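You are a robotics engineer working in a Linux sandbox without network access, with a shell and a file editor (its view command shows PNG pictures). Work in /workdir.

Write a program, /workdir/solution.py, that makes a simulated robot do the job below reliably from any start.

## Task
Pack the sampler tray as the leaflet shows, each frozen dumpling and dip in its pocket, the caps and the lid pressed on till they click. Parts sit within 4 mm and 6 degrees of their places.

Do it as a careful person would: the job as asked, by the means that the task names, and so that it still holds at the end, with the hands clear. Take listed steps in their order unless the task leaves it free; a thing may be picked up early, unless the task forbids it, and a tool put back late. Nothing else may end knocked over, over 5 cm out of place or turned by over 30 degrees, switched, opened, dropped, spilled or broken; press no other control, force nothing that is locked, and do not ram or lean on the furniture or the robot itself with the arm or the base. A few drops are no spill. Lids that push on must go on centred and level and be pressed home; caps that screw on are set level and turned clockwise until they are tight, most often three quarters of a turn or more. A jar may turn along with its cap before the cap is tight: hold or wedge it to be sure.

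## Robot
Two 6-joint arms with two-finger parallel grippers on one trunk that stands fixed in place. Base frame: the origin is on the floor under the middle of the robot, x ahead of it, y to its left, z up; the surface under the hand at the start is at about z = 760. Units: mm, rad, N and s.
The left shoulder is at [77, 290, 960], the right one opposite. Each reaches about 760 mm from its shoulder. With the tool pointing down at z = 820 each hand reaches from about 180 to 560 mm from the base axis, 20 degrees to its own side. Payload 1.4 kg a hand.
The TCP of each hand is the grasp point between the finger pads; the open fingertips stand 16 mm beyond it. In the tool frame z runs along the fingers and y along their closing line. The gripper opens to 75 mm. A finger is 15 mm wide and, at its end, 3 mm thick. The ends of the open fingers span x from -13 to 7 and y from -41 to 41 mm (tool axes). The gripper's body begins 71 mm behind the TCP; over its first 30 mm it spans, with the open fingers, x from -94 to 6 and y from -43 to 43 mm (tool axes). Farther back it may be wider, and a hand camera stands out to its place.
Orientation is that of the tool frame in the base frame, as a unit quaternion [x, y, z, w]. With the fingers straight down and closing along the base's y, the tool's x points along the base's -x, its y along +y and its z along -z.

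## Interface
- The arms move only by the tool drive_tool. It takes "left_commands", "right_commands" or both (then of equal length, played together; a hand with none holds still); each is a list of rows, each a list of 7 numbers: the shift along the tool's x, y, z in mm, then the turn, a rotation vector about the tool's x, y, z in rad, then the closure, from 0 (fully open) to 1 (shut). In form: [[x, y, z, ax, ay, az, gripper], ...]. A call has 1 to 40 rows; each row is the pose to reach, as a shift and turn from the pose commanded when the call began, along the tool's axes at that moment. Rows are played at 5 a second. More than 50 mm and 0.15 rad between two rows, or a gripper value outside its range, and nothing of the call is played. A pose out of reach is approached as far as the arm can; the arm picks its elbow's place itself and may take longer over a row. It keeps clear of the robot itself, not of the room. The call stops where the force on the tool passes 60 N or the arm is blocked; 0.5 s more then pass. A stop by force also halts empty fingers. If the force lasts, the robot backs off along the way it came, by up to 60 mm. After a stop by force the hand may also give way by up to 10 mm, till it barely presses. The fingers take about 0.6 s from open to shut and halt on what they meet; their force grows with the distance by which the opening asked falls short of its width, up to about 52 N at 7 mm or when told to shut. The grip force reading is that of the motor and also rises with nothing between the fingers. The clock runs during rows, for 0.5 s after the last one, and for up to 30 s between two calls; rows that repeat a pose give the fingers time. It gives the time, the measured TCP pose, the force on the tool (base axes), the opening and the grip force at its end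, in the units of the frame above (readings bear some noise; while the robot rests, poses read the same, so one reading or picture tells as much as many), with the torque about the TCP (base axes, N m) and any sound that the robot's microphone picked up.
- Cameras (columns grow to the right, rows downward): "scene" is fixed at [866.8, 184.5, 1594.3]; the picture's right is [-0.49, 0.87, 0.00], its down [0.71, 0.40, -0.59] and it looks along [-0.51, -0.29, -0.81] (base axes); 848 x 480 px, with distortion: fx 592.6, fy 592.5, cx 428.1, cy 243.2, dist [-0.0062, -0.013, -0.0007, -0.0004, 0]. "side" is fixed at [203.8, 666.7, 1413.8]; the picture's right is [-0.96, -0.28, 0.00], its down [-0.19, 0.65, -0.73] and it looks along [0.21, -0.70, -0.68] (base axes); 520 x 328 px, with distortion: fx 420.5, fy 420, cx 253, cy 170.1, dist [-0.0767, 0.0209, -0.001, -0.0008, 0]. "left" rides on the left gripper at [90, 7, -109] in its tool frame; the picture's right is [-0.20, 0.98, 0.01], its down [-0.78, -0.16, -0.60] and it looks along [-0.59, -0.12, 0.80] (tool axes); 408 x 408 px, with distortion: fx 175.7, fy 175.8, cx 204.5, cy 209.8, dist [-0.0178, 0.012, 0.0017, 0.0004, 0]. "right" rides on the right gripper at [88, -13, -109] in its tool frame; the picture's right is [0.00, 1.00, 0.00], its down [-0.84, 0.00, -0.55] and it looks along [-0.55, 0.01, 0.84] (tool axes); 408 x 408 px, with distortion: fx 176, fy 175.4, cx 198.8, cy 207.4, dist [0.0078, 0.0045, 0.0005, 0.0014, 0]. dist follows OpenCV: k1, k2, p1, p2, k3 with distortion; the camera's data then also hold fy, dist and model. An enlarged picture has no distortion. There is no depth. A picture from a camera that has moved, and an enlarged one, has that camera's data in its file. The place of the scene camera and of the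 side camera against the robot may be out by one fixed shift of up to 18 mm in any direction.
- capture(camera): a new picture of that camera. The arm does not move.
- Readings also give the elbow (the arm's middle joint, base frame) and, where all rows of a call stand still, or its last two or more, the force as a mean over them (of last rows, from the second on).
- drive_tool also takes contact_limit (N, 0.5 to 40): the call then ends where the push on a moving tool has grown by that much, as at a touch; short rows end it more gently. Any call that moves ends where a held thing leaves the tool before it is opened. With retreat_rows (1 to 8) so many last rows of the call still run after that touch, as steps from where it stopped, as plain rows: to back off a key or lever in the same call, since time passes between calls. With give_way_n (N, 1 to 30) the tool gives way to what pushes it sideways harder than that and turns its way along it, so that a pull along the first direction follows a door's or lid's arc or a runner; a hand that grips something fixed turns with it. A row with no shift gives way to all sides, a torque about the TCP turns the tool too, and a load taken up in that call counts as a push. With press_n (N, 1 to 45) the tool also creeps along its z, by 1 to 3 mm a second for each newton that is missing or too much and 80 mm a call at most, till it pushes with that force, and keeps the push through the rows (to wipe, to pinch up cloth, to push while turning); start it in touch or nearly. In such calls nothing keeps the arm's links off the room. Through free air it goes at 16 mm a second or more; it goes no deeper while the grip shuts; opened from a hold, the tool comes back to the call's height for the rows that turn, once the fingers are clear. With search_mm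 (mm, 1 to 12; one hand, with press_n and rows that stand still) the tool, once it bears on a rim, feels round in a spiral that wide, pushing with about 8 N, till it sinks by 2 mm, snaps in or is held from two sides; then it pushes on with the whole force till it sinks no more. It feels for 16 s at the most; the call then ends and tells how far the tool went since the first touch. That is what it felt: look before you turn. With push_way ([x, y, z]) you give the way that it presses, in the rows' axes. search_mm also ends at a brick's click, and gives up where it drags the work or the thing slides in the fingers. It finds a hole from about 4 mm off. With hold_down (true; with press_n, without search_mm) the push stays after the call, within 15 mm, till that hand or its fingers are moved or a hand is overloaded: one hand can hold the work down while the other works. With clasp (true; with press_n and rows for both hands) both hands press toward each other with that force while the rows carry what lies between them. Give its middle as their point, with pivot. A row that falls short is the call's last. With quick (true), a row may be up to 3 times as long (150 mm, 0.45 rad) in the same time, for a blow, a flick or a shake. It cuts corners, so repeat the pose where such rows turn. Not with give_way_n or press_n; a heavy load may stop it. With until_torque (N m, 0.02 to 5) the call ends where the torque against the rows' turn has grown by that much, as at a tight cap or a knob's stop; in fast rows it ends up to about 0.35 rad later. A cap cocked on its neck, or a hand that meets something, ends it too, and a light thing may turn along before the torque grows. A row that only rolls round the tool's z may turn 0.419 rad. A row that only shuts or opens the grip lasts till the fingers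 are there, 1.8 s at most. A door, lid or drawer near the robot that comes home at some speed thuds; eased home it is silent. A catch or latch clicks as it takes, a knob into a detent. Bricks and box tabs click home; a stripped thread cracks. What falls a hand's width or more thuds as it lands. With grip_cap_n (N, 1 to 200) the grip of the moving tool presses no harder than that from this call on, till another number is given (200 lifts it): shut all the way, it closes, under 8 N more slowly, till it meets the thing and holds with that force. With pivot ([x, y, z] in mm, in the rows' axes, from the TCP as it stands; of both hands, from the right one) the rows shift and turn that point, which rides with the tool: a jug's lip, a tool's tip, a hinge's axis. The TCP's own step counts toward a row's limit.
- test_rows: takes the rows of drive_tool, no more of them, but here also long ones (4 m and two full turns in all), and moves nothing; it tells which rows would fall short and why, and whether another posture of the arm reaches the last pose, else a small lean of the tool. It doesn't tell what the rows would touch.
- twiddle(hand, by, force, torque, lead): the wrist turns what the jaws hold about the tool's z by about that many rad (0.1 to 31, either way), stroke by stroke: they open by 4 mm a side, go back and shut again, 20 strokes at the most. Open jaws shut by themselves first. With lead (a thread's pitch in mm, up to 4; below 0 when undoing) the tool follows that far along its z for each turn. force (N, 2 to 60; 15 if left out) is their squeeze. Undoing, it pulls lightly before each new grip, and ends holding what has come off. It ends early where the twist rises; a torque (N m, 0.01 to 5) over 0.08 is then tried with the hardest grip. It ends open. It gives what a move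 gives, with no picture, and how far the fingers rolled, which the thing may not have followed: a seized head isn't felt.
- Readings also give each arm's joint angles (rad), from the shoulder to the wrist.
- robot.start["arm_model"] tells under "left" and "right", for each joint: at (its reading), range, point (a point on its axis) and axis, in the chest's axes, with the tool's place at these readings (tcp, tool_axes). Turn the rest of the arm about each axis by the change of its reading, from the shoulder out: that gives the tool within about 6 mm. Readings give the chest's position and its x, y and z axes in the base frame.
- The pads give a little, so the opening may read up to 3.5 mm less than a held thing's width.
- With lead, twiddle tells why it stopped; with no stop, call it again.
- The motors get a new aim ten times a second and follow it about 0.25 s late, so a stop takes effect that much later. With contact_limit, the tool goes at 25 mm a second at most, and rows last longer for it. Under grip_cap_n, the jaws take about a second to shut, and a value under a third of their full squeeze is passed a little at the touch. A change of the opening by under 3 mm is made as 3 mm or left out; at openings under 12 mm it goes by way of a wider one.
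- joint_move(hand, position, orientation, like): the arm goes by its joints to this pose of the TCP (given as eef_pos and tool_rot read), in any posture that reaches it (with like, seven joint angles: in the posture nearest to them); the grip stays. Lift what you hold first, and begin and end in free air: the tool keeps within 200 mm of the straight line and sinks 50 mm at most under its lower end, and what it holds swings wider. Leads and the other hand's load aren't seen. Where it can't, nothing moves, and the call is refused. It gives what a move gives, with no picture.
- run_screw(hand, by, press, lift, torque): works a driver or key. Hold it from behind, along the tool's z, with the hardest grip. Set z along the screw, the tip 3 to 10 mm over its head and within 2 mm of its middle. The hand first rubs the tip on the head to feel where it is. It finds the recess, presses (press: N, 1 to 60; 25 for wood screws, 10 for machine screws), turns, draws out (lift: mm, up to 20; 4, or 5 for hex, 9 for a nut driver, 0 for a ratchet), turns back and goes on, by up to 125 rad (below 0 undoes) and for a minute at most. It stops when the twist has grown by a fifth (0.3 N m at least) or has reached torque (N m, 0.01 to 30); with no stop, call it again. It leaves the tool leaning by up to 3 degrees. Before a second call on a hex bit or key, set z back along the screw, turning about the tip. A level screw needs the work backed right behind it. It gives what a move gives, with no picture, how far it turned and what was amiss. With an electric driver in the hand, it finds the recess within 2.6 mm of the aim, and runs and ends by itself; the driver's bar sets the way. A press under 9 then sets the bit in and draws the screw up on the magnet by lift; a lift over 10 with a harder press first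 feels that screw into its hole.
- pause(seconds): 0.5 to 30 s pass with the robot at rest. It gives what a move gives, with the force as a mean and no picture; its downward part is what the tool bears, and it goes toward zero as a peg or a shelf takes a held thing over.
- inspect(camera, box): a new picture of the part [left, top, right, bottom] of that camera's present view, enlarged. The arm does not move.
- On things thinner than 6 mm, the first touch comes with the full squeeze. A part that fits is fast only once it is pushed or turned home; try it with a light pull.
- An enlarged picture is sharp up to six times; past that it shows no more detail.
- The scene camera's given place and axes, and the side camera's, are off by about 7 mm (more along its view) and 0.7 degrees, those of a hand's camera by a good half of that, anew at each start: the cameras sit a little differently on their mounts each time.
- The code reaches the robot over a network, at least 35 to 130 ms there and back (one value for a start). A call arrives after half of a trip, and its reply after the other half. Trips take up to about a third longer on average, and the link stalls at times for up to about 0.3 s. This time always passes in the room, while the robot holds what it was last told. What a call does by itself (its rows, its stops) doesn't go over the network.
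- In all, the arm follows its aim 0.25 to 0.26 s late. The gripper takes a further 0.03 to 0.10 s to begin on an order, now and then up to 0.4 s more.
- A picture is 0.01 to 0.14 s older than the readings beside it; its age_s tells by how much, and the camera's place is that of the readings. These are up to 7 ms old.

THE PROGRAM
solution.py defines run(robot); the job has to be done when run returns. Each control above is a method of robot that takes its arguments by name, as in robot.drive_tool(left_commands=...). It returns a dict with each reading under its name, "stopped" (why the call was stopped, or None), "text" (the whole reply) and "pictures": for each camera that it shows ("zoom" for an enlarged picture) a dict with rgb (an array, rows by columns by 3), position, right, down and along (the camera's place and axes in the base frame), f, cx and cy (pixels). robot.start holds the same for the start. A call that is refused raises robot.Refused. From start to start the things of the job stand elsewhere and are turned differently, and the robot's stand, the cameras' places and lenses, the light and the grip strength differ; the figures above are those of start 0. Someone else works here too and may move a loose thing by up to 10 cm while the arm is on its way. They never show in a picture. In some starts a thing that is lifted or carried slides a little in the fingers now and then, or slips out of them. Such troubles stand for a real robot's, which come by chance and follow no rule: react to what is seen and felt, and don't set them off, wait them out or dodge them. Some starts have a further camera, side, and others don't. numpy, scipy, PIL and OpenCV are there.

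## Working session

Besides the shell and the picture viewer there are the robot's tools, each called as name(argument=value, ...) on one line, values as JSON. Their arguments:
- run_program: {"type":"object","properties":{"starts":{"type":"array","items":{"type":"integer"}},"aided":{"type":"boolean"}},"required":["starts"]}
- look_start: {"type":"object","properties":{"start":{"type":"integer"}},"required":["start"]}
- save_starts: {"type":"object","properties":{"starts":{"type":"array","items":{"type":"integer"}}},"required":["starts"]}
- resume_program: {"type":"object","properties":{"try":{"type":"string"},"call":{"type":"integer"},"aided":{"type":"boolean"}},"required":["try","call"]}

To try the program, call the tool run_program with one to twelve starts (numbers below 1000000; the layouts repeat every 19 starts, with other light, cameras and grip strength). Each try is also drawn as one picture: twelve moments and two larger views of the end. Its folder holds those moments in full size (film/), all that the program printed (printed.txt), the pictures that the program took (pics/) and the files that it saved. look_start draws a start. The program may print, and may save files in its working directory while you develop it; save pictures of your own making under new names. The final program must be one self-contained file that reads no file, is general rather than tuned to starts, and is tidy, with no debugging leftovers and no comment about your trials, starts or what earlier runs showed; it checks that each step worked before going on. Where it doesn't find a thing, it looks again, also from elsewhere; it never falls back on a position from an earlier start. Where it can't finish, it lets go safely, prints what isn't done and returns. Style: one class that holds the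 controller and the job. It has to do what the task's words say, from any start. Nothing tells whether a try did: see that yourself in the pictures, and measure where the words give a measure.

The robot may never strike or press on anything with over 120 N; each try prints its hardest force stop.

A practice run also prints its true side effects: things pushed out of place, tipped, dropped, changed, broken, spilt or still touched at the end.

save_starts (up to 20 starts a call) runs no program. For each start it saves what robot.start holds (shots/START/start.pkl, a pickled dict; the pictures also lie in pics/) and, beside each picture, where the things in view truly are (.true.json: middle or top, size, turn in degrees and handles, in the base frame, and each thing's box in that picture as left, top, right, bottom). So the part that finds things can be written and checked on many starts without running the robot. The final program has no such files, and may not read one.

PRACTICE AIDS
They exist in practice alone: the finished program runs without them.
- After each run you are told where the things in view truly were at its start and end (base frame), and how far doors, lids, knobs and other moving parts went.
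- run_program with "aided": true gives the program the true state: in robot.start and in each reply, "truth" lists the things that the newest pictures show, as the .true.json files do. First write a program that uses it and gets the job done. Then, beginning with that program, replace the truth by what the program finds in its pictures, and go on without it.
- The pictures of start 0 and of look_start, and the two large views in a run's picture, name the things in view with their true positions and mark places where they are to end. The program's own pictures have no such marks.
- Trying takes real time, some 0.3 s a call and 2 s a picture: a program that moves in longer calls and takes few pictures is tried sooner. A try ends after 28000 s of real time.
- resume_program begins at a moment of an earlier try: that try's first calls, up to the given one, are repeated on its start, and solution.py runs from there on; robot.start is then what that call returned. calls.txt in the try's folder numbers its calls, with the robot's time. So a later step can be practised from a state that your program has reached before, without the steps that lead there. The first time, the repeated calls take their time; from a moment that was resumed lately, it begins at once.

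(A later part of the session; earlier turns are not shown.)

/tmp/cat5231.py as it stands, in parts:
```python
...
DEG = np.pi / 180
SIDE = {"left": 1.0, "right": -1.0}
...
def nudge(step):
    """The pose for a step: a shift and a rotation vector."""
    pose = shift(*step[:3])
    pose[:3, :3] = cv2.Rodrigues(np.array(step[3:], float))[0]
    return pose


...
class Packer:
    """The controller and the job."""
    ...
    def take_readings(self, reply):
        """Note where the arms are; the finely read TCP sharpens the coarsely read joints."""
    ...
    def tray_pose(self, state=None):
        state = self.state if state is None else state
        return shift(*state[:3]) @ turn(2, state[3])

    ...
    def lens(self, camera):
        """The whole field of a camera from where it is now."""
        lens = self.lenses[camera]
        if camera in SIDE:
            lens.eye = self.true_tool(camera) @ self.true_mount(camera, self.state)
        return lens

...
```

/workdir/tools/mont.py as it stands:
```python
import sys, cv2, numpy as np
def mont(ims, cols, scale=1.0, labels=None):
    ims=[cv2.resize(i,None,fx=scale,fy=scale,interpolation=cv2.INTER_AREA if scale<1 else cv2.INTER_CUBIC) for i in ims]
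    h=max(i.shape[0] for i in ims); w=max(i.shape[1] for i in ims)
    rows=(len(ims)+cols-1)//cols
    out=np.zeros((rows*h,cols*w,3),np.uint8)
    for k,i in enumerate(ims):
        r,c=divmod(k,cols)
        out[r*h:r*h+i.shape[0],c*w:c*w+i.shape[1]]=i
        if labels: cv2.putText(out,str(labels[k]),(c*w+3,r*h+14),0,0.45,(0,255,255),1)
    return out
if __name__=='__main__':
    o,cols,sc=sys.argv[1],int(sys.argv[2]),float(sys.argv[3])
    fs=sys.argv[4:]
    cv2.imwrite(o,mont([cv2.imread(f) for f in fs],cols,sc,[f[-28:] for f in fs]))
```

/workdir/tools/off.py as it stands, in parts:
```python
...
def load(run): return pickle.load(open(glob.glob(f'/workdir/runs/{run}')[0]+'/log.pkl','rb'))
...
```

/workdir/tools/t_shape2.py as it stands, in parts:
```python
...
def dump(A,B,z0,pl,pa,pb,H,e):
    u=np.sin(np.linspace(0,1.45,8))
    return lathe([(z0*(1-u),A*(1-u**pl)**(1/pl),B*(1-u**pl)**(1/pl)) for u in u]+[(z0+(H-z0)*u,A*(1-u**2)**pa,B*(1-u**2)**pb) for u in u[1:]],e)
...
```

```bash
cd /workdir && cat src/f_job.py dev/spy.py dev/full.py tools/mk.sh tools/n.sh tools/sum.py tools/calls.py tools/vw.py
```

```text
    # Handling

    def close_up(self, hand, part, pose, margin):
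        return self.look(hand, carry(pose, part.kind.cloud * self.scale), margin)

    def forget(self, thing):
        """Give up what is known of a part's place, so that it is looked for anew."""
        self.things = [other for other in self.things if other is not thing]
        self.last_seen = thing.pose[:3, 3]

    def confirm(self, hand, thing, needed):
        """Look whether a part still lies about where it did, and note its place."""
        view = self.close_up(hand, thing, thing.pose, 45)
        fit = self.refind(view, thing, thing.pose)
        if fit.support < needed:
            self.forget(thing)
            return False
        thing.pose = self.level(view, thing, fit.pose)
        return True

    def pick_up(self, move):
        """Grip a part and lift it; False if it isn't in the fingers then."""
        hand, thing, grasp = move.hand, move.thing, move.grasp
        arm, kind = self.arms[hand], thing.kind
        thing.pose = thing.pose @ move.take
        for gap in np.minimum(grasp.width + np.array([20, 16, 13, 10]), 75):
            if self.room(carry(thing.pose @ grasp.tool, hand_points(gap)[0]), self.solids(thing)).min() > 2:
                break
        arm.closure, top = 1 - gap / 75, kind.size[2] - kind.low + 4
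        self.travel(hand, self.raised(hand, thing.pose @ grasp.tool, top + 35))
        for height in (top, 0, 0, 0):
            if not self.confirm(hand, thing, 0.6 if height else LIKELY):
                return False
            tool = self.raised(hand, thing.pose @ grasp.tool, height)
            if np.linalg.norm(step_between(self.true_tool(hand), tool)[:3]) < 3.5:
                break
            self.slide(hand, tool)
            if not self.settle(hand, tool, (2, 3, 3, 3) if height else (1.3, 1, 2, 1.5)):
                return False
        else:
            return False
        self.set_fingers(hand, 0, grip_cap_n=kind.squeeze)
        hold = np.linalg.solve(self.true_tool(hand), thing.pose)
        self.note("gripped", arm.gap, grasp.width, step_between(np.linalg.inv(grasp.tool), hold))
        if abs(arm.gap + 1 - grasp.width) > 4:
            self.set_fingers(hand, gap)
            return False
        arm.load, arm.hold, arm.width, arm.source = thing, hold, grasp.width, thing.pose
        self.rise(hand)
        if self.feel_load(hand):
            self.measure_load(hand, self.close_up(hand, thing, thing.pose, 45))
        return bool(arm.load)

    def feel_load(self, hand):
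        """Whether the part is still in the fingers; if not, it counts as lost here."""
        arm = self.arms[hand]
        if arm.gap < arm.width - 6 or "left the tool" in str(self.reply.get("stopped")):
            self.note("lost", arm.gap)
            self.forget(arm.load)
            arm.load = None
        return bool(arm.load)

    def measure_load(self, hand, view):
        """Note how the part sits in the fingers."""
        arm = self.arms[hand]
        tool = view.eye @ np.linalg.inv(self.true_mount(hand, self.state))
        fit = self.measure(view, arm.load, tool @ arm.hold, (2, 1.5, 0.4, 1, 1, 2))
        if fit.support < SURE:
            slid = self.refind(view, arm.load, tool @ arm.hold, (6, 2, 4, 3, 10, 4))
            fit = slid if slid.support > fit.support + 0.15 else fit
        if fit.support > LIKELY:
            arm.hold = np.linalg.solve(tool, fit.pose)
            arm.load.pose = self.true_tool(hand) @ arm.hold

    def watch_tray(self, view):
        """Renew the tray's place from a close view; False if it isn't about where it was."""
        for doubt in (0.7, 7):
            self.loosen_tray(doubt)
            if self.sight_tray(view):
                return True
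        return False

    def above(self, hand, seat, height):
        """The tool's pose that has the held part this high over a seat."""
        return self.raised(hand, seat @ np.linalg.inv(self.arms[hand].hold), height)

    def lower(self, hand, seat, tolerance):
        """Let the held part sink from just above a seat; True if it goes all the way."""
        arm = self.arms[hand]
        kind = arm.load.kind
        if not self.settle(hand, self.above(hand, seat, kind.sink + 3), tolerance):
            return False
        for depth in (0, 2, 5):
            self.slide(hand, shift(z=-depth) @ seat @ np.linalg.inv(arm.hold), 4, learn=0)
            miss = step_between(seat, arm.load.pose)
            self.note("lower", depth, miss / (1, 1, 1, DEG, DEG, DEG), self.reply[hand + "_wrist_force"], arm.gap)
            if miss[2] < 2:
                break
        return miss[2] < 0.65 * kind.sink and np.linalg.norm(miss[:2]) < 2.2

    def let_go(self, hand):
        """Take the pressure off, so that the fingertips drag nothing along, open them and lift the hand."""
        arm = self.arms[hand]
        thing, arm.load = arm.load, None
        thing.pose = shift(*thing.pose[:3, 3]) @ turn(2, heading(thing.pose))
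        self.play(hand, [shift(z=1.5) @ link_poses(hand, arm.q + arm.lags.mean(0))[-1]])
        self.note("eased", step_between(thing.pose, self.true_tool(hand) @ arm.hold) / (1, 1, 1, DEG, DEG, DEG))
        self.set_fingers(hand, min(arm.width + 12, 75))
        self.rise(hand)

    def lay_aside(self, hand, spot):
        """Set the held part down on a free spot."""
        self.travel(hand, self.above(hand, spot, 50))
        if self.feel_load(hand):
            self.slide(hand, self.above(hand, spot, 10))
            self.lower(hand, shift(z=-1.5) @ spot, (3, 3, 3, 3))
            self.let_go(hand)

    def bring(self, move):
        """Take the held part into its slot, with an eye on it and on the tray; False if it doesn't get there."""
        hand, thing = move.hand, move.thing
        height, doubtful = 50, True
        for _ in range(8):
            seat = self.seat(move.slot) @ move.put
            if not np.isfinite(self.readings_for(hand, self.above(hand, seat, 50))).all():
                break
            (self.travel if height == 50 else self.slide)(hand, self.above(hand, seat, height))
            if not self.feel_load(hand):
                break
            view = self.close_up(hand, thing, thing.pose, 85)
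            if not self.watch_tray(view) and doubtful:
                self.rise(hand)
                self.find_tray(hand, 50)
                height, doubtful = 50, np.linalg.norm((self.seat(move.slot) - seat)[:2, 3]) > 5
                continue
            self.measure_load(hand, view)
            seat = self.seat(move.slot) @ move.put
            if height < 50 and self.lower(hand, seat, (0.6, 1.5, 2, 0.25 if thing.kind is LID else 1.5)):
                return self.feel_load(hand)
            height = thing.kind.sink + 4 if np.linalg.norm((thing.pose - seat)[:2, 3]) < 8 else 50
        return False

    def check_slot(self, view, slot):
        """Measure the part in a slot; True if it lies there well within the tolerance."""
        seat = self.seat(slot)
        fit = self.refind(view, slot, seat, (4, 4, 0.5, 1, 1, 8))
        miss = step_between(seat, fit.pose)
        self.note("check", slot.colour, slot.kind.name, round(fit.support, 2), miss / (1, 1, 1, DEG, DEG, DEG))
        good = fit.support > LIKELY and np.linalg.norm(miss[:2]) < 3 and abs(miss[5]) < 4 * DEG
        slot.lies = np.linalg.solve(self.tray_pose(), fit.pose) if good else None
        self.last_seen = seat[:3, 3]
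        if not good and fit.support > SURE:
            self.things.append(SimpleNamespace(kind=slot.kind, colour=slot.colour, pose=self.level(view, slot, fit.pose)))
        return good

    def fill(self, slot):
        """Move a part toward a slot; False on a setback."""
        move = self.plan(slot)
        hand, clicks = move.hand, self.clicks
        self.spy_move(move)
        if not self.pick_up(move):
            return False
        if not move.slot:
            self.lay_aside(hand, move.spot @ move.put)
            return True
        if not self.bring(move):
            return False
        self.let_go(hand)
        self.forget(move.thing)
        slot.lies, slot.clicked = np.linalg.solve(self.tray_pose(), move.thing.pose), self.clicks > clicks
        view = self.close_up(hand, slot, self.seat(slot), 85)
        self.watch_tray(view)
        return slot.clicked or self.check_slot(view, slot)

    def press(self, slot):
        """Push a cap or the lid down at its middle with the shut fingertips; True if it clicks."""
        def aim(force):
            wrench = np.r_[-force * tool[2, :3], 0, 0, 0]
            q = self.readings_for(hand, shift(z=-0.25 * force) @ tool)
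            return link_poses(hand, q + wrench @ arm_jacobian(hand, q) / JOINT_STIFFNESS)[-1]

        top = carry(self.tray_pose() @ slot.lies, (0, 0, slot.kind.size[2] * self.scale))
        yaws, pitches = np.array(list(product(range(-90, 91, 10), range(8, 45, 4)))).T * DEG
        tools = hand_pose(top, yaws, pitches) @ shift(-4.5, 0, -16)
        costs = {hand: self.strain(hand, tools, 0, None) + 2 * pitches ** 2 + self.readings_for(hand, tools)[:, 5] ** 2
                 for hand in SIDE}
        hand = min(SIDE, key=lambda hand: np.nanmin(np.r_[costs[hand], np.inf]))
        tool, clicks = tools[np.nanargmin(costs[hand])], self.clicks
        self.travel(hand, self.raised(hand, tool, 25))
        self.set_fingers(hand, 0, grip_cap_n=20)
        self.slide(hand, shift(z=5) @ tool)
        self.settle(hand, shift(z=5) @ tool, (1, 1.5, 2, 3))
        self.slide(hand, shift(z=-2) @ tool, learn=0)
        for force in range(6, 49, 6):
            moved = self.play(hand, [aim(force - 3), aim(force), aim(force)])
            slot.clicked = self.clicks > clicks
            self.note("press", force, self.true_tool(hand)[:3, 3] - tool[:3, 3], self.reply[hand + "_wrist_force"], slot.clicked)
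            if slot.clicked or not moved:
                break
        if moved:
            self.play(hand, [aim(less) for less in np.linspace(force, 0, 6)[1:]])
        self.slide(hand, self.raised(hand, tool, 25), learn=0)
        self.set_fingers(hand, 75)
        view = self.close_up(hand, slot, self.seat(slot), 85)
        self.watch_tray(view)
        if not slot.clicked and self.check_slot(view, slot) and self.setbacks % 2:
            slot.lies = None
        return slot.clicked

    def withdraw(self):
        """Put back what a hand still holds and lift the hand clear."""
        arm = self.arms[self.busy]
        self.rise(self.busy)
        if arm.load:
            self.lay_aside(self.busy, arm.source)

    # The job

    def sight_fingers(self, hand):
        """Measure where the fingertips are against the hand's camera, before a background that shows them."""
        shifts = ARM_STATE[hand].start + np.arange(18, 21)
        for y, pitch in product((130, 280), (0.85, 0.25, 0.55)):
            self.travel(hand, hand_pose((360, y * SIDE[hand], 1000), 0, pitch))
            tool = self.true_tool(hand)
            view = self.look(hand, carry(tool, np.vstack(FINGERS)), 14)
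            fit = self.fit_fingers(view, tool)
            self.spy_fit("fingers", view, line_outline(FINGERS), fit, tool)
            if fit.support > 0.85:
                self.state[shifts] += step_between(fit.pose, tool)[:3]
                self.spread[shifts, shifts] = np.array([0.3, 0.2, 0.4]) ** 2
                return

    def find_tray(self, hand, doubt):
        """Find the tray from above, near its last place or else anywhere."""
        self.loosen_tray(doubt)
        for y, yaw in product((130, 0, 250), (0, -0.5, 0.5)):
            self.travel(hand, hand_pose((320, y * SIDE[hand], 1010), yaw * SIDE[hand], 0.25))
            if doubt < 100 and self.sight_tray(self.look(hand, self.tray_points(), 40)):
                return
            if self.search_tray(self.look(hand, corners((350, 680), (-450, 250), [self.table]))):
                return
        raise RuntimeError("the sampler tray was not found")

    def calibrate_arm(self, hand):
        """Look at the tray from all round till the arm's errors are known."""
        good = 0
        for _ in range(16):
            eye = self.state[:3] + self.random.uniform((-260, -70, 140), (-60, 280, 270)) * (1, SIDE[hand], 1)
            good += self.sight_tray(self.face(hand, self.tray_points(), eye + (0, 0, 60 * (good < 2)), 15, ease=-10))
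            if good == 8:
                return
        raise RuntimeError(f"the {hand} arm could not be calibrated")

    def prepare(self):
        """Calibrate both arms, read the leaflet and find all parts."""
        self.sight_fingers("left")
        self.sight_fingers("right")
        self.find_tray("right", 300)
        self.find_tray("left", 0)
        self.find_leaflet("left")
        self.calibrate_arm("left")
        self.read_leaflet("left")
        self.calibrate_arm("right")
        self.survey(self.state[:3] - (80, 0, 0), 3)
        self.last_seen = np.median([self.state[:3]] + [thing.pose[:3, 3] for thing in self.things], axis=0)
        self.search()
        self.worktop = Delaunay(np.vstack([self.body_of(thing.kind, thing.pose) for thing in self.things])[:, :2])
        self.steel = Delaunay(np.vstack([self.body_of(DUMPLING, thing.pose @ np.diag([0.6, 0.6, 0, 1]))
                                         for thing in self.things if thing.kind is DUMPLING])[:, :2])

    def check_filling(self):
        """Look the packed parts over from above; those that don't lie well count as loose again."""
        hand = "right" if self.state[1] < 0 else "left"
        self.loosen_tray(2)
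        if not self.sight_tray(self.face(hand, self.tray_points(), self.state[:3] + (-60, 0, 240))):
            self.find_tray(hand, 50)
            return False
        packed = [slot for slot in self.slots if slot.lies is not None and slot.kind is not LID]
        uppermost = {tuple(slot.place[:2]): slot for slot in packed}.values()
        return all([self.check_slot(self.close_up(hand, slot, self.seat(slot), 25), slot) for slot in uppermost if not slot.clicked])

    def advance(self, slot):
        """Take one step toward having a slot filled and, if it has to click, pressed home; False on a setback."""
        if slot.lies is not None:
            return self.press(slot)
        self.search()
        if (slot.kind is LID or self.setbacks == 3) and not self.check_filling():
            return False
        return self.fill(slot)

    def undone(self):
        return [slot for slot in self.slots if slot.lies is None or (slot.kind.name in ("cap", "lid") and not slot.clicked)]

    def work(self):
        """Go through the leaflet's steps in their order."""
        for _ in range(50):
            undone = self.undone()
            if not undone or self.setbacks > PATIENCE:
                return
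            if not self.advance(undone[0]):
                self.setbacks += 1
                self.withdraw()
            elif len(self.undone()) < len(undone):
                self.setbacks = 0

    def pack(self):
        """Do the whole job, or as much of it as can be done."""
        try:
            self.prepare()
            self.work()
        except (RuntimeError, self.robot.Refused) as trouble:
            print("Stopped:", trouble)
        self.withdraw()
        self.park(self.busy)
        for slot in self.undone():
            print(f"Not done: {slot.colour} {slot.kind.name}")

import pickle, traceback, sys
PATIENCE=3
np.set_printoptions(precision=2,suppress=True,linewidth=200)
class Spy:
    def __init__(s,robot): s.r=robot;s.start=robot.start;s.Refused=robot.Refused;s.log=[];s.snaps={};s.tag=None;s.truth=robot.start.get('truth');s.out=open('notes.txt','w');s.last=robot.start
    def note(s,*a): print('%.0f #%d'%(s.last['time_s'],len(s.log)),*a,file=s.out,flush=True)
    def __getattr__(s,name):
        def call(**kw):
            r=getattr(s.r,name)(**kw)
            if 'truth' in r: s.truth=r['truth']
            if name in('inspect','capture'): s.log.append(dict(kind='pic',c=kw['camera'],pic=list(r['pictures'].values())[0],tag=s.tag,truth=r.get('truth'),state=s.P.state.copy()))
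            else:
                s.last=r;s.log.append(dict(kind='move',kw=kw,r={k:v for k,v in r.items() if k not in('pictures','truth')}))
                odd=[l for l in r['text'].split('\n') if not l.startswith(('time_s','chest','left_','right_','left joints','right joints'))]
                if odd or r['stopped']: s.note('TEXT',r['stopped'],odd,[k for k in r if not k.startswith(('time_s','chest','left','right','text','stopped','truth','pictures'))])
            return r
        return call
    def save(s): pickle.dump(dict(log=s.log,start=s.start,snaps=s.snaps),open('log.pkl','wb'))
def dbg_img(v): return np.ascontiguousarray(((v.rgb[...,::-1]/255)**.8*255).astype(np.uint8))
def dbg_over(im,v,outline,pose,col=(0,0,255)):
    _,px,n=Packer.draw(v,outline,pose)
    for a,b in zip(np.clip(px,-999,9999),n): cv2.line(im,tuple(np.int32(a*16)),tuple(np.int32((a+1.5*b)*16)),col,1,cv2.LINE_AA,4)
    return im
def st(a,b): return step_between(a,b)/[1,1,1,DEG,DEG,DEG]
def resumed(robot,run,call,cls=None):
    L=pickle.load(open(f'/workdir/runs/{run}/log.pkl','rb'));S=Spy(robot);S.start=L['start'];P=S.P=(cls or Packer)(S)
    for e in L['log'][:call]:
        if e['kind']=='pic': P.state=e['state'];continue
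        for h in SIDE:
            if h+'_commands' in e['kw']: a=P.arms[h];r=e['kw'][h+'_commands'][-1];a.aim=a.aim@nudge(r[:6]);a.closure=r[6]
        P.take_readings(e['r'])
    return S,P,L

class Dev(Packer):
    def note(s,*a): s.robot.note(*a)
    def truth(s,part,pose):
        nm={'dumpling':part.colour+' dumpling','pot':part.colour+' dip','cap':'pot cap','lid':'sampler lid'}[part.kind.name]
        T=[t for t in s.robot.truth or [] if 'tilt' in t]
        for t in T:
            if 'black' in t['name']: s.tt=t
        L=[t for t in T if nm in t['name']]
        if not L or not hasattr(s,'tt'): return ''
        tp=lambda t:np.r_[np.array(t['centre'][:2])-s.tt['centre'][:2]+s.state[:2],s.table+t['foot_top_z'][0]-s.tt['foot_top_z'][0]]
        t=min(L,key=lambda t:np.linalg.norm(tp(t)-pose[:3,3]))
        return 'fit-true %s yaw %.0f tilt %s'%((pose[:3,3]-tp(t)).round(1),((heading(pose)/DEG-t['yaw']+90)%180-90)*(part.kind.turns==2),t['tilt'])
    def spy_fit(s,tag,view,outline,fit,start,extra=''):
        cv2.imwrite('v%04d_%s.jpg'%(len(s.robot.log),tag),dbg_over(dbg_img(view),view,outline,fit.pose))
        s.note('   ',tag,'sup %.2f shown %.2f sur %.1f'%(fit.support,fit.shown,fit.surprise),st(start,fit.pose).round(1),extra)
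    def develop(s,c,p):
        v=super().develop(c,p);s.robot.log[-1].update(eye=v.eye,clear=np.packbits(v.clear>.5),fits=[]);v.n=len(s.robot.log)-1;return v
    def keep(s,who,view,part,pose,fit):
        s.robot.log[view.n]['fits'].append(dict(who=who,kind=part.kind.name,colour=part.colour,start=pose,pose=fit.pose,support=fit.support,score=getattr(fit,'score',0)))
        if who!='gather' or fit.support+fit.score>1.25: s.spy_fit(who+'_'+part.colour+part.kind.name,view,s.outline_of(part.kind,pose),fit,pose,'sc %.2f '%getattr(fit,'score',0)+s.truth(part,fit.pose))
    def refind(s,view,part,pose,*a):
        f=super().refind(view,part,pose,*a);s.keep(sys._getframe(1).f_code.co_name,view,part,pose,f);return f
    def measure(s,view,part,pose,*a):
        f=super().measure(view,part,pose,*a);who=sys._getframe(1).f_code.co_name
        if who=='measure_load': s.keep('held',view,part,pose,f)
        return f
    def settle(s,hand,tool,*a):
        n=len(s.robot.log);r=super().settle(hand,tool,*a);s.note('    settle',len(s.robot.log)-n,st(tool,s.true_tool(hand)).round(1),'' if r else 'FAR');return r
    def snapshot(s):
        s.robot.snaps[len(s.robot.log)]=pickle.dumps({k:v for k,v in vars(s).items() if k not in('robot','lenses','reply')})
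    def advance(s,slot): s.snapshot();s.robot.save();s.note('STEP',s.slots.index(slot) if 0 else [x is slot for x in s.slots].index(True),slot.colour,slot.kind.name);r=super().advance(slot);r or s.note('SETBACK');return r
    def spy_move(s,m):
        e=Rotation.from_matrix((m.grasp.tool@FINGERS_DOWN)[:3,:3]).as_euler('ZXY',degrees=True)
        s.note('MOVE',m.hand,m.thing.pose[:3,3].round(),'yaw %.0f lean %.0f pitch %.0f cost %.1f'%(e[0],e[1],-e[2],m.cost),'to slot' if m.slot else 'RELAY %s'%m.spot[:3,3].round())
def restored(robot,run,call):
    L=pickle.load(open(f'/workdir/runs/{run}/log.pkl','rb'));S=Spy(robot);S.start=L['start'];P=S.P=Dev(S);vars(P).update(pickle.loads(L['snaps'][call]))
    for t in P.things+P.slots: t.kind={k.name:k for k in(DUMPLING,POT,CAP,LID)}[t.kind.name]
    S.log=L['log'][:call];S.snaps={k:v for k,v in L['snaps'].items() if k<=call};P.take_readings([e for e in S.log if e['kind']=='move'][-1]['r'])
    return S,P
def run(robot):
    S=Spy(robot);P=S.P=Dev(S)
    try: P.pack()
    except Exception: S.note(traceback.format_exc());print('crashed',traceback.format_exc()[-300:])
    finally: P.snapshot();S.save()
cd /workdir; if [ "$1" = final ]; then cat src/*.py > solution.py; else cat src/[a-y]_*.py dev/spy.py dev/$1.py > solution.py; fi; python -c "import solution"
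awk -v a=$2 -v b=$3 '{n=substr($2,2)+0} n>=a&&n<=b' /workdir/runs/$1/notes.txt | cut -d' ' -f2- | grep -E "${4:-.}" | tr -s ' ' | cut -c1-${5:-150}
import sys,glob,re
for d in sorted(glob.glob('/workdir/runs/%s*'%sys.argv[1])):
    try: N=open(d+'/notes.txt').read().split('\n')
    except Exception: continue
    c=lambda k:sum(k in l for l in N);st=[l for l in N if ' STEP ' in l]
    print(d[14:],'first',st[0].split()[1] if st else None,'last',st[-1] if st else None,'|',{k:c(k) for k in('SETBACK','RELAY','lost','lower 0','FAR','reach','stopped in','snap','thud','Traceback') if c(k)},open(d+'/printed.txt').read()[-90:].replace('\n','; '))
from off import *
L=load(sys.argv[1]);P=Packer(SimpleNamespace(start=L['start']));a,b=map(int,sys.argv[2:4])
for n,e in enumerate(L['log']):
    if e['kind']=='move': P.take_readings(e['r'])
    else: P.state=e['state']
    if not a<=n+1<=b: continue
    if e['kind']=='move':
        r=e['r'];h='left' if 'left_commands' in e['kw'] else 'right';R=np.array(e['kw'][h+'_commands'])
        print(n+1,h[0],len(R),P.true_tool(h)[:3,3].round(1),(P.arms[h].q/DEG).round(1),np.array(r[h+'_wrist_force']),r[h+'_finger_gap'],'cmd',(P.true_tool(h)[:3,:3]@R[-1,:3]).round(1),R[-1,6].round(2))
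        if len(sys.argv)>4: print((R[:,:3]@P.true_tool(h)[:3,:3].T).round(1).T)
    else: print(n+1,'pic',P.state[:4],[(t['centre'],t['yaw']) for t in e['truth'] or [] if 'black' in t['name']])
from off import *
run=sys.argv[1];fs=[]
for a in sys.argv[2:]:
    n,_,k=a.partition(':');lo,_,hi=n.partition('-')
    for i in range(int(lo),int(hi or lo)+1): fs+=sorted(glob.glob(f'/workdir/runs/{run}/v{i:04d}_*{k}*.jpg'))
show([cv2.imread(f) for f in fs],4,'a',1,[os.path.basename(f)[1:-4] for f in fs]);print(len(fs))
```

```bash
cd /workdir; cat tools/off.py tools/t_tray.py
```

```text
import sys,glob,pickle,time,os
os.environ['OMP_NUM_THREADS']='1';os.environ['OPENBLAS_NUM_THREADS']='1'
sys.path[:0]=['/workdir/tools']
from mont import mont
for f in sorted(glob.glob('/workdir/src/[a-y]_*.py')): SRC=globals().get('SRC','')+open(f).read()
open('/tmp/cat%d.py'%os.getpid(),'w').write(SRC)
exec(compile(SRC,'/tmp/cat%d.py'%os.getpid(),'exec'))
cv2.setNumThreads(1)
np.set_printoptions(precision=2,suppress=True,linewidth=170)
def load(run): return pickle.load(open(glob.glob(f'/workdir/runs/{run}')[0]+'/log.pkl','rb'))
def pics(L,tag=None,c=None): return [e for e in L['log'] if e['kind']=='pic' and tag in(None,e['tag']) and c in(None,e['c'])]
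def show(ims,cols,name='a',scale=1,labels=None): cv2.imwrite(f'/workdir/view/{name}.png',mont(ims,cols,scale,labels))
def img(v,g=.7): return np.ascontiguousarray(((v.rgb[...,::-1]/255)**g*255*(.8+.2*v.clear[...,None])).astype(np.uint8))
def over(im,P,v,outline,pose,col=(0,0,255)):
    _,px,n=P.draw(v,outline,pose)
    for a,b in zip(np.clip(px,-999,9999),n): cv2.line(im,tuple(np.int32(a*16)),tuple(np.int32((a+1.5*b)*16)),col,1,cv2.LINE_AA,4)
    return im
def replay(L,P):
    for e in L['log']:
        if e['kind']=='move': P.take_readings(e['r'])
        else: yield e,P.develop(e['c'],e['pic'])
def calibrated(run,tags=None):
    """Packer with final calibration, views with eyes refined on the tray, truth mapped into its frame."""
    L=load('006_start'+run);P=Packer(SimpleNamespace(start=L['start']));P.state,P.spread=pickle.load(open(f'/workdir/runs/006_start{run}/state.pkl','rb'));V=[]
    for e,v in replay(L,P):
        if tags and e['tag'] not in tags: continue
        v.tag=e['tag'];v.c=e['c'];v.good=False
        if v.hand:
            f=P.align(v,'grey',P.tray_outline,P.tray_pose(),P.tray_spread(v),3)
            if f.support>.7 and f.shown>.3: v.eye=P.tray_pose()@np.linalg.solve(f.pose,v.eye);v.good=True
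        V.append(v)
    T=[t for t in L['start']['truth'] if 'tilt' in t];tr=[t for t in T if 'black' in t['name']][0]
    for t in T: t['pose']=shift(*(np.array(t['centre'][:2])-tr['centre'][:2]+P.state[:2]),P.table+t['foot_top_z'][0]-tr['foot_top_z'][0])@turn(2,t['yaw']*DEG)
    return P,V,T
def crop(v,X,size=300,m=1.25):
    px=project(v,X);c=(px.min(0)+px.max(0))/2;r=np.ptp(px,axis=0).max()/2*m;k=size/2/r
    A=np.array([[k,0,size/2-k*c[0]],[0,k,size/2-k*c[1]]])
    return SimpleNamespace(**{**vars(v),'rgb':np.clip(cv2.warpAffine(v.rgb,A,(size,size),flags=cv2.INTER_CUBIC),0,255),'clear':cv2.warpAffine(v.clear,A,(size,size)),'f':v.f*k,'centre':A@[*v.centre,1],'guides':{}})
RUNS='20 22 24 26 27 28 29 31 32 34 37'.split()
def cached(r):
    s,V,T=pickle.load(open(f'/tmp/views{r}.pkl','rb'));P=Packer.__new__(Packer);P.state=s;P.random=np.random.default_rng(0);P.things=[]
    return P,[SimpleNamespace(**{**v,**{k:np.float32(v[k]) for k in('rgb','tints','clear')}}) for v in V],T
def grey(g,k): return cv2.cvtColor(np.uint8(np.clip(128+(g-np.median(g))*k,0,255)),cv2.COLOR_GRAY2BGR)
KINDS={k.name:k for k in(DUMPLING,POT,CAP,LID)}
def views(run,want=None):
    L=load(run);P=Packer(SimpleNamespace(start=L['start']));P.note=lambda*a:0;P.spy_fit=lambda*a:0;P.L=L
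    for n,e in enumerate(L['log']):
        if e['kind']=='move': P.take_readings(e['r']) if 'left_eef_pos' in e['r'] else 0
        elif want is None or want(n+1,e): P.state=e['state'];v=P.develop(e['c'],e['pic']);v.eye=e['eye'].copy();v.n=n+1;yield P,e,v
from off import *
run=sys.argv[1];a=int(sys.argv[2]);ims=[];lab=[];LI={}
N=sorted(int(os.path.basename(f)[1:5]) for f in glob.glob(f'/workdir/runs/{run}/v*_tray.jpg'))
for P,e,v in views(run,lambda n,e:n in N):
    ks=[k for k in P.L['snaps'] if k<v.n]
    if not ks: continue
    S=pickle.loads(P.L['snaps'][max(ks)]);P.slots,P.things,P.spread=S['slots'],[],S['spread'];old=np.linalg.solve(v.eye,P.tray_pose(([x for x in P.L['log'][v.n:] if x['kind']=='pic']+[e])[0]['state']))
    for i,t in enumerate(P.slots): t.kind=KINDS[t.kind.name];t.lies=LI.get(i)
    for f in e['fits'][:1]: P.things=[SimpleNamespace(kind=KINDS[f['kind']],pose=f['start'])]
    def spy(tag,view,outline,fit,exp): P.f=fit;P.im=over(img(view),P,view,outline,fit.pose)
    P.spy_fit=spy;t0=time.time();v.eye=P.lens(v.hand).eye.copy();ok=P.watch_tray(v);f=P.f
    T=[t for t in e['truth'] if 'black' in t['name']][0];at=np.linalg.solve(P.tray_pose(),P.true_tool(v.hand))[:3,3]*(1,1,0)
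    d=step_between(old@shift(*at),np.linalg.solve(v.eye,P.tray_pose())@shift(*at))/[1,1,1,DEG,DEG,DEG]
    if v.n>a: print(v.n,ok,'sup %.2f near %.2f shown %.2f sur %.1f'%(f.support,f.near,f.shown,f.surprise),(P.state[:2]-T['centre'][:2]).round(1),P.state[2].round(1),(P.state[3]/DEG).round(1),T['yaw'],d.round(1),'%.1fs'%(time.time()-t0));ims.append(P.im);lab.append(str(v.n))
    for f in e['fits']:
        if f['who']=='check_slot':
            i=min(range(14),key=lambda i:np.linalg.norm(P.seat(P.slots[i])-f['start']));P.check_slot(v,P.slots[i]);LI[i]=P.slots[i].lies;print('  slot',i,LI[i] is not None and LI[i][:3,3]-P.slots[i].place*P.scale)
show(ims[-8:],4,'a',1,lab[-8:])
```

```bash
cd /workdir
python tools/sum.py 016; cd tools; python calls.py 016_start26 205 245 | cut -c1-170; sh n.sh 016_start26 205 245
```

```text
016_start19 first #242 last 814 #650 STEP 13 teal lid | {'SETBACK': 1, 'lower 0': 16, 'snap': 3} 
016_start20 first #128 last 940 #753 STEP 7 purple dumpling | {'SETBACK': 8, 'lower 0': 23, 'FAR': 2, 'snap': 2} one: white dumpling; Not done: green dumpling; Not done: purple dumpling; Not done: teal lid; 
016_start24 first #169 last 1322 #1038 STEP 13 teal lid | {'SETBACK': 15, 'RELAY': 1, 'lower 0': 27, 'snap': 2} one: white dumpling; Not done: green dumpling; Not done: purple dumpling; Not done: teal lid; 
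016_start26 first #188 last 574 #421 STEP 0 white dumpling | {'SETBACK': 4, 'RELAY': 1, 'lower 0': 23} : yellow pot; Not done: red pot; Not done: white cap; Not done: white cap; Not done: teal lid; 
016_start31 first #167 last 1584 #1253 STEP 13 teal lid | {'SETBACK': 13, 'RELAY': 4, 'lower 0': 43, 'FAR': 3, 'snap': 3} 
016_start33 first #149 last 883 #653 STEP 13 teal lid | {'SETBACK': 1, 'RELAY': 3, 'lower 0': 18, 'snap': 3} 
016_start48 first None last None | {} Stopped: the left arm could not be calibrated; 
016_start53 first #147 last 976 #742 STEP 3 green dumpling | {'SETBACK': 5, 'RELAY': 4, 'lower 0': 21, 'FAR': 2, 'snap': 2} ound: green dumpling; Not done: green dumpling; Not done: green dumpling; Not done: teal lid; 
016_start55 first #177 last 698 #551 STEP 13 teal lid | {'lower 0': 15, 'snap': 3} 
016_start56 first #339 last 1102 #806 STEP 13 teal lid | {'SETBACK': 3, 'RELAY': 1, 'lower 0': 17, 'snap': 3} 
205 l 3 [404.3 -87.2 788.5] [50.2 65.5 46.4 56.1 94.7 -6.1] [-1.3  0.2 -0.7] 38.1 cmd [-0. -0. -0.] 0.5
206 l 6 [404.1 -86.4 831.1] [50.  65.5 36.6 66.6 94.4 -6.3] [-1.   0.6 -0.9] 38.1 cmd [ 1.2  1.7 43.5] 0.5
207 l 2 [403.5 -86.  835.5] [50.2 65.8 35.  68.1 94.7 -6.5] [-2.4  3.  -0.4] 38.1 cmd [-0.   0.9  0.4] 0.5
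208 l 20 [230.3 451.2 997.7] [-41.2 -12.9 111.2  70.2  83.9 -37.7] [-1.  -0.9 -1.1] 38.1 cmd [-569.   115.8  106.8] 0.5
209 r 17 [401.3 -90.3 851.9] [23.9 31.1 96.5 48.6 86.7 78.2] [-1.2 -1.5 -0.1] 45.8 cmd [ 355.8  144.5 -147.2] 0.39
210 pic [ 539.27 -125.79  776.67   -1.46] [([536.0, -120.0, 768.0], -83.0)]
211 r 5 [404.9 -84.7 816. ] [24.6 35.4 98.5 41.9 87.1 79. ] [0.4 0.  0. ] 45.8 cmd [  1.9   5.  -40.2] 0.39
212 pic [ 539.27 -125.79  776.67   -1.46] [([536.0, -120.0, 768.0], -83.0)]
213 r 4 [404.1 -84.  790.8] [24.7 38.5 99.9 37.7 86.8 78.9] [-1.2 -0.4  0.4] 45.8 cmd [ -0.6   3.  -24.2] 0.39
214 r 2 [405.7 -83.5 790.7] [24.8 38.5 99.9 37.3 87.4 79.1] [ 0.  -0.2  0.2] 45.8 cmd [5.9 0.7 6.3] 0.39
215 pic [ 539.27 -125.79  776.67   -1.46] [([536.0, -120.0, 768.0], -83.0)]
216 r 3 [406.  -83.3 790.9] [ 24.8  38.4 100.   37.2  87.4  79.1] [-0.5  0.7  0.4] 25.5 cmd [0. 0. 0.] 1.0
217 r 6 [405.5 -83.  847. ] [24.5 32.4 95.5 47.6 87.1 78.9] [-0.5 -0.1 -0.6] 25.5 cmd [-2.6 -2.5 64.9] 1.0
218 pic [ 539.27 -125.79  776.67   -1.46] [([536.0, -120.0, 768.0], -83.0)]
219 r 12 [ 582.5 -156.7  848.2] [10.7 69.2 28.4 77.7 89.4 92.2] [-1.9 -0.6 -0.8] 25.5 cmd [ 121.5 -146.1   -1. ] 1.0
220 pic [ 539.27 -125.79  776.67   -1.46] [([536.0, -120.0, 768.0], -83.0)]
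221 r 15 [ 320.9 -130.8 1010.5] [31.6  8.9 88.3 74.9 96.2 30.8] [1.6 0.2 0. ] 25.5 cmd [-101.9 -247.6  167. ] 1.0
222 pic [ 539.27 -125.79  776.67   -1.46] [([536.0, -120.0, 768.0], -83.0)]
223 r 15 [ 583.  -157.1  848.3] [10.7 70.2 26.3 79.  89.5 92.3] [-2.6 -0.7  1. ] 25.5 cmd [  52.2 -227.  -211.1] 1.0
224 pic [ 539.18 -126.37  776.65   -1.46] [([536.0, -120.0, 768.0], -83.0)]
225 r 5 [ 580.2 -159.2  803.7] [10.7 67.8 41.1 67.  90.1 94.1] [2.1 1.4 0.4] 25.5 cmd [  5.4  -0.1 -31.6] 1.0
226 pic [ 539.18 -126.37  776.65   -1.46] [([536.0, -120.0, 768.0], -83.0)]
227 r 2 [ 580.8 -159.4  803.4] [10.6 67.8 41.2 66.7 90.1 93.8] [ 0.8  1.3 -0.5] 25.5 cmd [ 1.8 -3.   0.6] 1.0
228 r 2 [ 581.7 -159.3  804.3] [10.6 67.4 41.9 66.  90.  93.8] [ 2.1 -0.3  0.6] 25.5 cmd [1.  1.2 1.8] 1.0
229 r 2 [ 581.6 -159.3  803.7] [10.6 67.3 42.1 65.8 90.  93.8] [ 3.   0.3 -0.2] 25.5 cmd [-0.9 -0.1 -0.7] 1.0
230 r 2 [ 581.7 -159.3  803.8] [10.6 67.3 42.1 65.8 90.  93.8] [ 2.6  0.3 -0.8] 25.5 cmd [0.1 0.2 0.8] 1.0
231 r 2 [ 581.9 -159.3  804.6] [10.6 67.3 42.  65.9 90.  93.8] [-1.4  0.  -0.6] 25.5 cmd [ 0.7 -0.   1.4] 1.0
232 r 2 [ 581.9 -159.1  804.4] [10.6 67.3 42.1 65.9 89.9 94.4] [1.3 0.8 0.2] 25.5 cmd [-1.   1.7  1.7] 1.0
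233 r 2 [ 583.1 -159.5  806.4] [10.5 67.  42.3 65.5 89.9 93.7] [ 2.7  0.4 -0.6] 25.5 cmd [ 1.7 -1.1  0.5] 1.0
234 r 4 [ 582.8 -158.2  805.7] [10.5 67.4 41.7 65.9 89.3 93.9] [-2.3 -0.6  0.5] 25.5 cmd [ -2.8   0.1 -24.1] 1.0
235 r 4 [ 580.5 -159.2  800.2] [10.7 67.4 42.8 65.2 89.6 93.5] [-3.7 -0.8  1.4] 25.5 cmd [-3.2  0.1 -5.8] 1.0
236 r 4 [ 580.8 -159.1  800.2] [10.5 67.5 42.8 65.2 89.3 93.6] [-3.9 -1.3  1.4] 25.5 cmd [ 3.6 -0.3  0.9] 1.0
237 r 1 [ 580.5 -159.5  799.9] [10.6 67.2 43.3 64.8 89.5 93.6] [-2.9  0.7  1. ] 25.5 cmd [-4.  -0.9 13.8] 1.0
238 r 3 [ 580.4 -159.3  800.4] [10.5 67.2 43.3 64.9 89.4 93.6] [-1.6  0.  -1.4] 37.4 cmd [0. 0. 0.] 0.5
239 r 5 [ 579.7 -159.6  833.3] [10.7 66.3 37.4 71.8 89.4 93.6] [ 0.2  0.2 -0.7] 37.4 cmd [-2.9  2.1 42.5] 0.5
240 pic [ 539.18 -126.37  776.65   -1.46] [([536.0, -120.0, 768.0], -83.0)]
241 r 2 [ 578.9 -159.8  832.7] [10.5 66.4 37.4 72.  89.5 93.6] [1.1 0.5 0.5] 37.4 cmd [ -1.8  -4.9 -12.3] 0.5
242 r 4 [ 582.7 -161.1  861.5] [10.5 65.3 33.1 76.5 90.1 97.7] [-0.6 -0.2 -0.3] 37.4 cmd [ 1.5 -3.1 31.8] 0.52
243 pic [ 539.18 -126.37  776.65   -1.46] [([536.0, -120.0, 768.0], -83.0)]
244 r 4 [ 578.7 -159.6  829.3] [10.8 64.8 41.4 69.2 89.5 95.4] [2.  0.1 1.3] 37.4 cmd [ -6.5  11.  -41.7] 0.52
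245 pic [ 539.18 -126.37  776.65   -1.46] [([536.0, -120.0, 768.0], -83.0)]
#206 STEP 0 white dumpling
#206 MOVE right [406. -88. 766.] yaw -0 lean 9 pitch -0 cost 1.9 to slot
#210 confirm_whitedumpling sup 0.95 shown 1.00 sur 0.5 [-4. 4. -1.4 0. -0. -0.1] sc 0.79 fit-true [ 1.3 1.7 -1.3] yaw -1 tilt 0
#211 settle 0 [-1.1 -0.8 -0.8 0.1 -0. 0.2] 
#212 confirm_whitedumpling sup 1.00 shown 1.00 sur 0.2 [-0.1 -0.1 0.3 0.1 0. 0.1] sc 0.86 fit-true [ 1.2 1.8 -1. ] yaw -1 tilt 0
#214 settle 1 [-0.7 0.6 -0.4 0.1 -0.3 0.2] 
#215 confirm_whitedumpling sup 0.87 shown 1.00 sur 0.2 [-0.2 0.2 -0.1 0. 0.1 -0.4] sc 0.87 fit-true [ 1.3 2. -1.1] yaw -1 tilt 0
#216 gripped 25.5 25.813473838603848 [-1.09 -0.69 -0.73 -0. 0.01 -0. ]
#218 held_whitedumpling sup 0.77 shown 0.65 sur 1.3 [ 0.8 1. 0. -0. 0. -2. ] sc 0.00 fit-true [ 1. 1.4 -0.9] yaw -3 tilt 0
#220 tray sup 0.95 shown 0.38 sur 14.8 [-6.5 -9. 6.9 -0.4 0.2 0.3] 
#220 tray sup 0.96 shown 0.37 sur 10.1 [-6.6 -9.3 6.9 0.5 0. 0.4] 
#222 tray sup 0.96 shown 0.66 sur 0.3 [ 0.5 -0. 0.1 0. 0. 0. ] 
#224 tray sup 0.95 shown 0.39 sur 14.4 [-7.8 -9.8 7.1 0. -0. 0.3] 
#224 tray sup 0.96 shown 0.38 sur 10.7 [-7.8 -9.9 7.2 0.6 -0.1 0.4] 
#224 held_whitedumpling sup 0.87 shown 0.63 sur 1.1 [-0.8 -0.2 -0.2 -0.1 0.4 1.8] sc 0.00 fit-true [-12.2 6.5 7.2] yaw -1 tilt 1
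#226 tray sup 0.98 shown 0.34 sur 6.1 [-6.9 -5.4 4.3 0.5 -0. 0.6] 
#226 tray sup 0.97 shown 0.34 sur 6.0 [-6.9 -5.4 4.3 0.5 -0. 0.6] 
#226 held_whitedumpling sup 0.97 shown 0.63 sur 0.7 [-0. 0. 0.2 0. -0.5 -0.2] sc 0.00 fit-true [-7.1 6.1 3.8] yaw -1 tilt 1
#233 settle 7 [-0.6 0.2 -0. -0.6 -0.3 -0.1] 
#234 lower 0 [-0.86 0.21 8.87 0.34 0.23 -0.09] [-2.3, -0.6, 0.5] 25.5
#235 lower 2 [ 0.02 -2.44 3.32 -0.09 -0.03 0.23] [-3.7, -0.8, 1.4] 25.5
#236 lower 5 [-0.16 -2.13 3.37 -0.06 0.16 0.12] [-3.9, -1.3, 1.4] 25.5
#237 eased [ 0.45 -0.26 -0.37 0. 0.06 -0.02]
#240 tray sup 0.82 shown 0.52 sur 7.0 [-4.9 -5.9 5.5 0.6 -0. 0.3] 
#240 tray sup 0.82 shown 0.52 sur 7.0 [-4.9 -5.9 5.5 0.6 -0. 0.3] 
#240 check_slot_whitedumpling sup 0.78 shown 1.00 sur 1.0 [ 4.9 -1.9 0.4 -0.1 -0.5 -3.6] sc 1.07 fit-true [-4.6 -0.4 1.3] yaw -3 tilt 3
#240 check white dumpling 0.78 [ 4.94 -1.88 0.36 -0.1 -0.48 -3.64]
#240 SETBACK
#241 STEP 0 white dumpling
#241 MOVE right [ 584. -163. 771.] yaw -0 lean 9 pitch -0 cost 2.4 to slot
#243 confirm_whitedumpling sup 1.00 shown 1.00 sur 2.6 [-5.1 -3.5 7.3 0. -0.1 2.9] sc 1.12 fit-true [-8.3 4.4 8.7] yaw -0 tilt 3
#244 settle 0 [-1.5 0.7 0.2 -0.1 0. 0.3] 
#245 confirm_whitedumpling sup 1.00 shown 1.00 sur 0.7 [ 0.1 2.1 -1.8 0. -0.1 0.1] sc 1.13 fit-true [-6.3 4.6 6.9] yaw -0 tilt 3
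```

```bash
cd /workdir/tools && cat > t_kin3.py <<'E'
from off import *
import re
out={}
for d in sorted(glob.glob('/workdir/runs/01[2-9]_start*')):
    run=os.path.basename(d)
    if not os.path.exists(d+'/notes.txt') or not os.path.exists(d+'/log.pkl'): continue
    F={}
    for l in open(d+'/notes.txt'):
        m=re.match(r'\d+ #(\d+) +tray sup (\S+) shown (\S+) sur (\S+) \[(.*?)\]',l)
        if m and int(m[1]) not in F and float(m[2])>.86: F[int(m[1])]=(float(m[2]),float(m[3]),np.array(m[5].split(),float))
    if len(F)<20: continue
    L=load(run);P=Packer(SimpleNamespace(start=L['start']));S=[];load_=0
    for n,e in enumerate(L['log']):
        if e['kind']=='move': P.take_readings(e['r'])
        elif n+1 in F:
            P.state=e['state'];h=e['c'];a=P.arms[h];sup,sh,st=F[n+1]
            T=[t for t in e['truth'] or [] if 'black' in t['name']]
            if not T: continue
            seen=np.linalg.solve(P.lens(h).eye,P.tray_pose()@nudge(st*[1,1,1,DEG,DEG,DEG]));seen[:3,3]/=P.scale
            S.append(dict(n=n+1,h=h,q=a.q,way=a.way,seen=seen,sup=sup,shown=sh,T=T[0],gap=a.gap,mount=a.mount,state=P.state))
    out[run]=dict(S=S,q0={h:np.delete(L['start'][h+'_joint angles'],2) for h in SIDE});print(run,len(S),sum(s['h']=='left' for s in S),S[0]['T'],S[-1]['state'][4])
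pickle.dump(out,open('/tmp/kin3.pkl','wb'))
E
python t_kin3.py | cut -c1-330
```

```text
012_start37 45 26 {'name': 'black sampler tray', 'centre': [400.0, -150.0, 767.0], 'size': [240.0, 143.0, 11.0], 'yaw': -84.0, 'tilt': 0, 'foot_top_z': [762.0, 773.0]} 0.9549678965876135
014_start53 28 14 {'name': 'black sampler tray', 'centre': [592.0, -115.0, 763.0], 'size': [245.0, 146.0, 11.0], 'yaw': -77.0, 'tilt': 0, 'foot_top_z': [757.0, 769.0]} 0.9726303263568155
014_start55 42 36 {'name': 'black sampler tray', 'centre': [395.0, -38.0, 769.0], 'size': [253.0, 151.0, 12.0], 'yaw': -77.0, 'tilt': 0, 'foot_top_z': [763.0, 774.0]} 1.003828551206707
014_start56 24 12 {'name': 'black sampler tray', 'centre': [400.0, -150.0, 767.0], 'size': [240.0, 143.0, 11.0], 'yaw': -84.0, 'tilt': 0, 'foot_top_z': [762.0, 773.0]} 0.9537303985270547
016_start19 47 31 {'name': 'black sampler tray', 'centre': [424.0, -68.0, 766.0], 'size': [251.0, 150.0, 12.0], 'yaw': -91.0, 'tilt': 0, 'foot_top_z': [760.0, 772.0]} 0.9994470067612369
016_start20 50 38 {'name': 'black sampler tray', 'centre': [518.0, 28.0, 776.0], 'size': [256.0, 153.0, 12.0], 'yaw': -79.0, 'tilt': 0, 'foot_top_z': [770.0, 782.0]} 1.0158177346183197
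016_start24 64 56 {'name': 'black sampler tray', 'centre': [518.0, 83.0, 762.0], 'size': [241.0, 144.0, 11.0], 'yaw': -40.0, 'tilt': 0, 'foot_top_z': [756.0, 768.0]} 0.9463887451059537
016_start26 49 9 {'name': 'black sampler tray', 'centre': [536.0, -120.0, 768.0], 'size': [241.0, 144.0, 11.0], 'yaw': -83.0, 'tilt': 0, 'foot_top_z': [762.0, 774.0]} 0.9547480743526979
016_start31 61 15 {'name': 'black sampler tray', 'centre': [535.0, -95.0, 771.0], 'size': [238.0, 142.0, 11.0], 'yaw': -94.0, 'tilt': 0, 'foot_top_z': [765.0, 776.0]} 0.9521299783215686
016_start33 49 8 {'name': 'black sampler tray', 'centre': [467.0, -330.0, 767.0], 'size': [242.0, 144.0, 11.0], 'yaw': 91.0, 'tilt': 0, 'foot_top_z': [762.0, 773.0]} 0.9589278358340254
016_start53 43 18 {'name': 'black sampler tray', 'centre': [592.0, -115.0, 763.0], 'size': [245.0, 146.0, 11.0], 'yaw': -77.0, 'tilt': 0, 'foot_top_z': [757.0, 769.0]} 0.9751683750416736
016_start55 53 37 {'name': 'black sampler tray', 'centre': [395.0, -38.0, 769.0], 'size': [253.0, 151.0, 12.0], 'yaw': -77.0, 'tilt': 0, 'foot_top_z': [763.0, 774.0]} 1.0051334410990087
016_start56 49 22 {'name': 'black sampler tray', 'centre': [400.0, -150.0, 767.0], 'size': [240.0, 143.0, 11.0], 'yaw': -84.0, 'tilt': 0, 'foot_top_z': [762.0, 773.0]} 0.9536265619004002
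```

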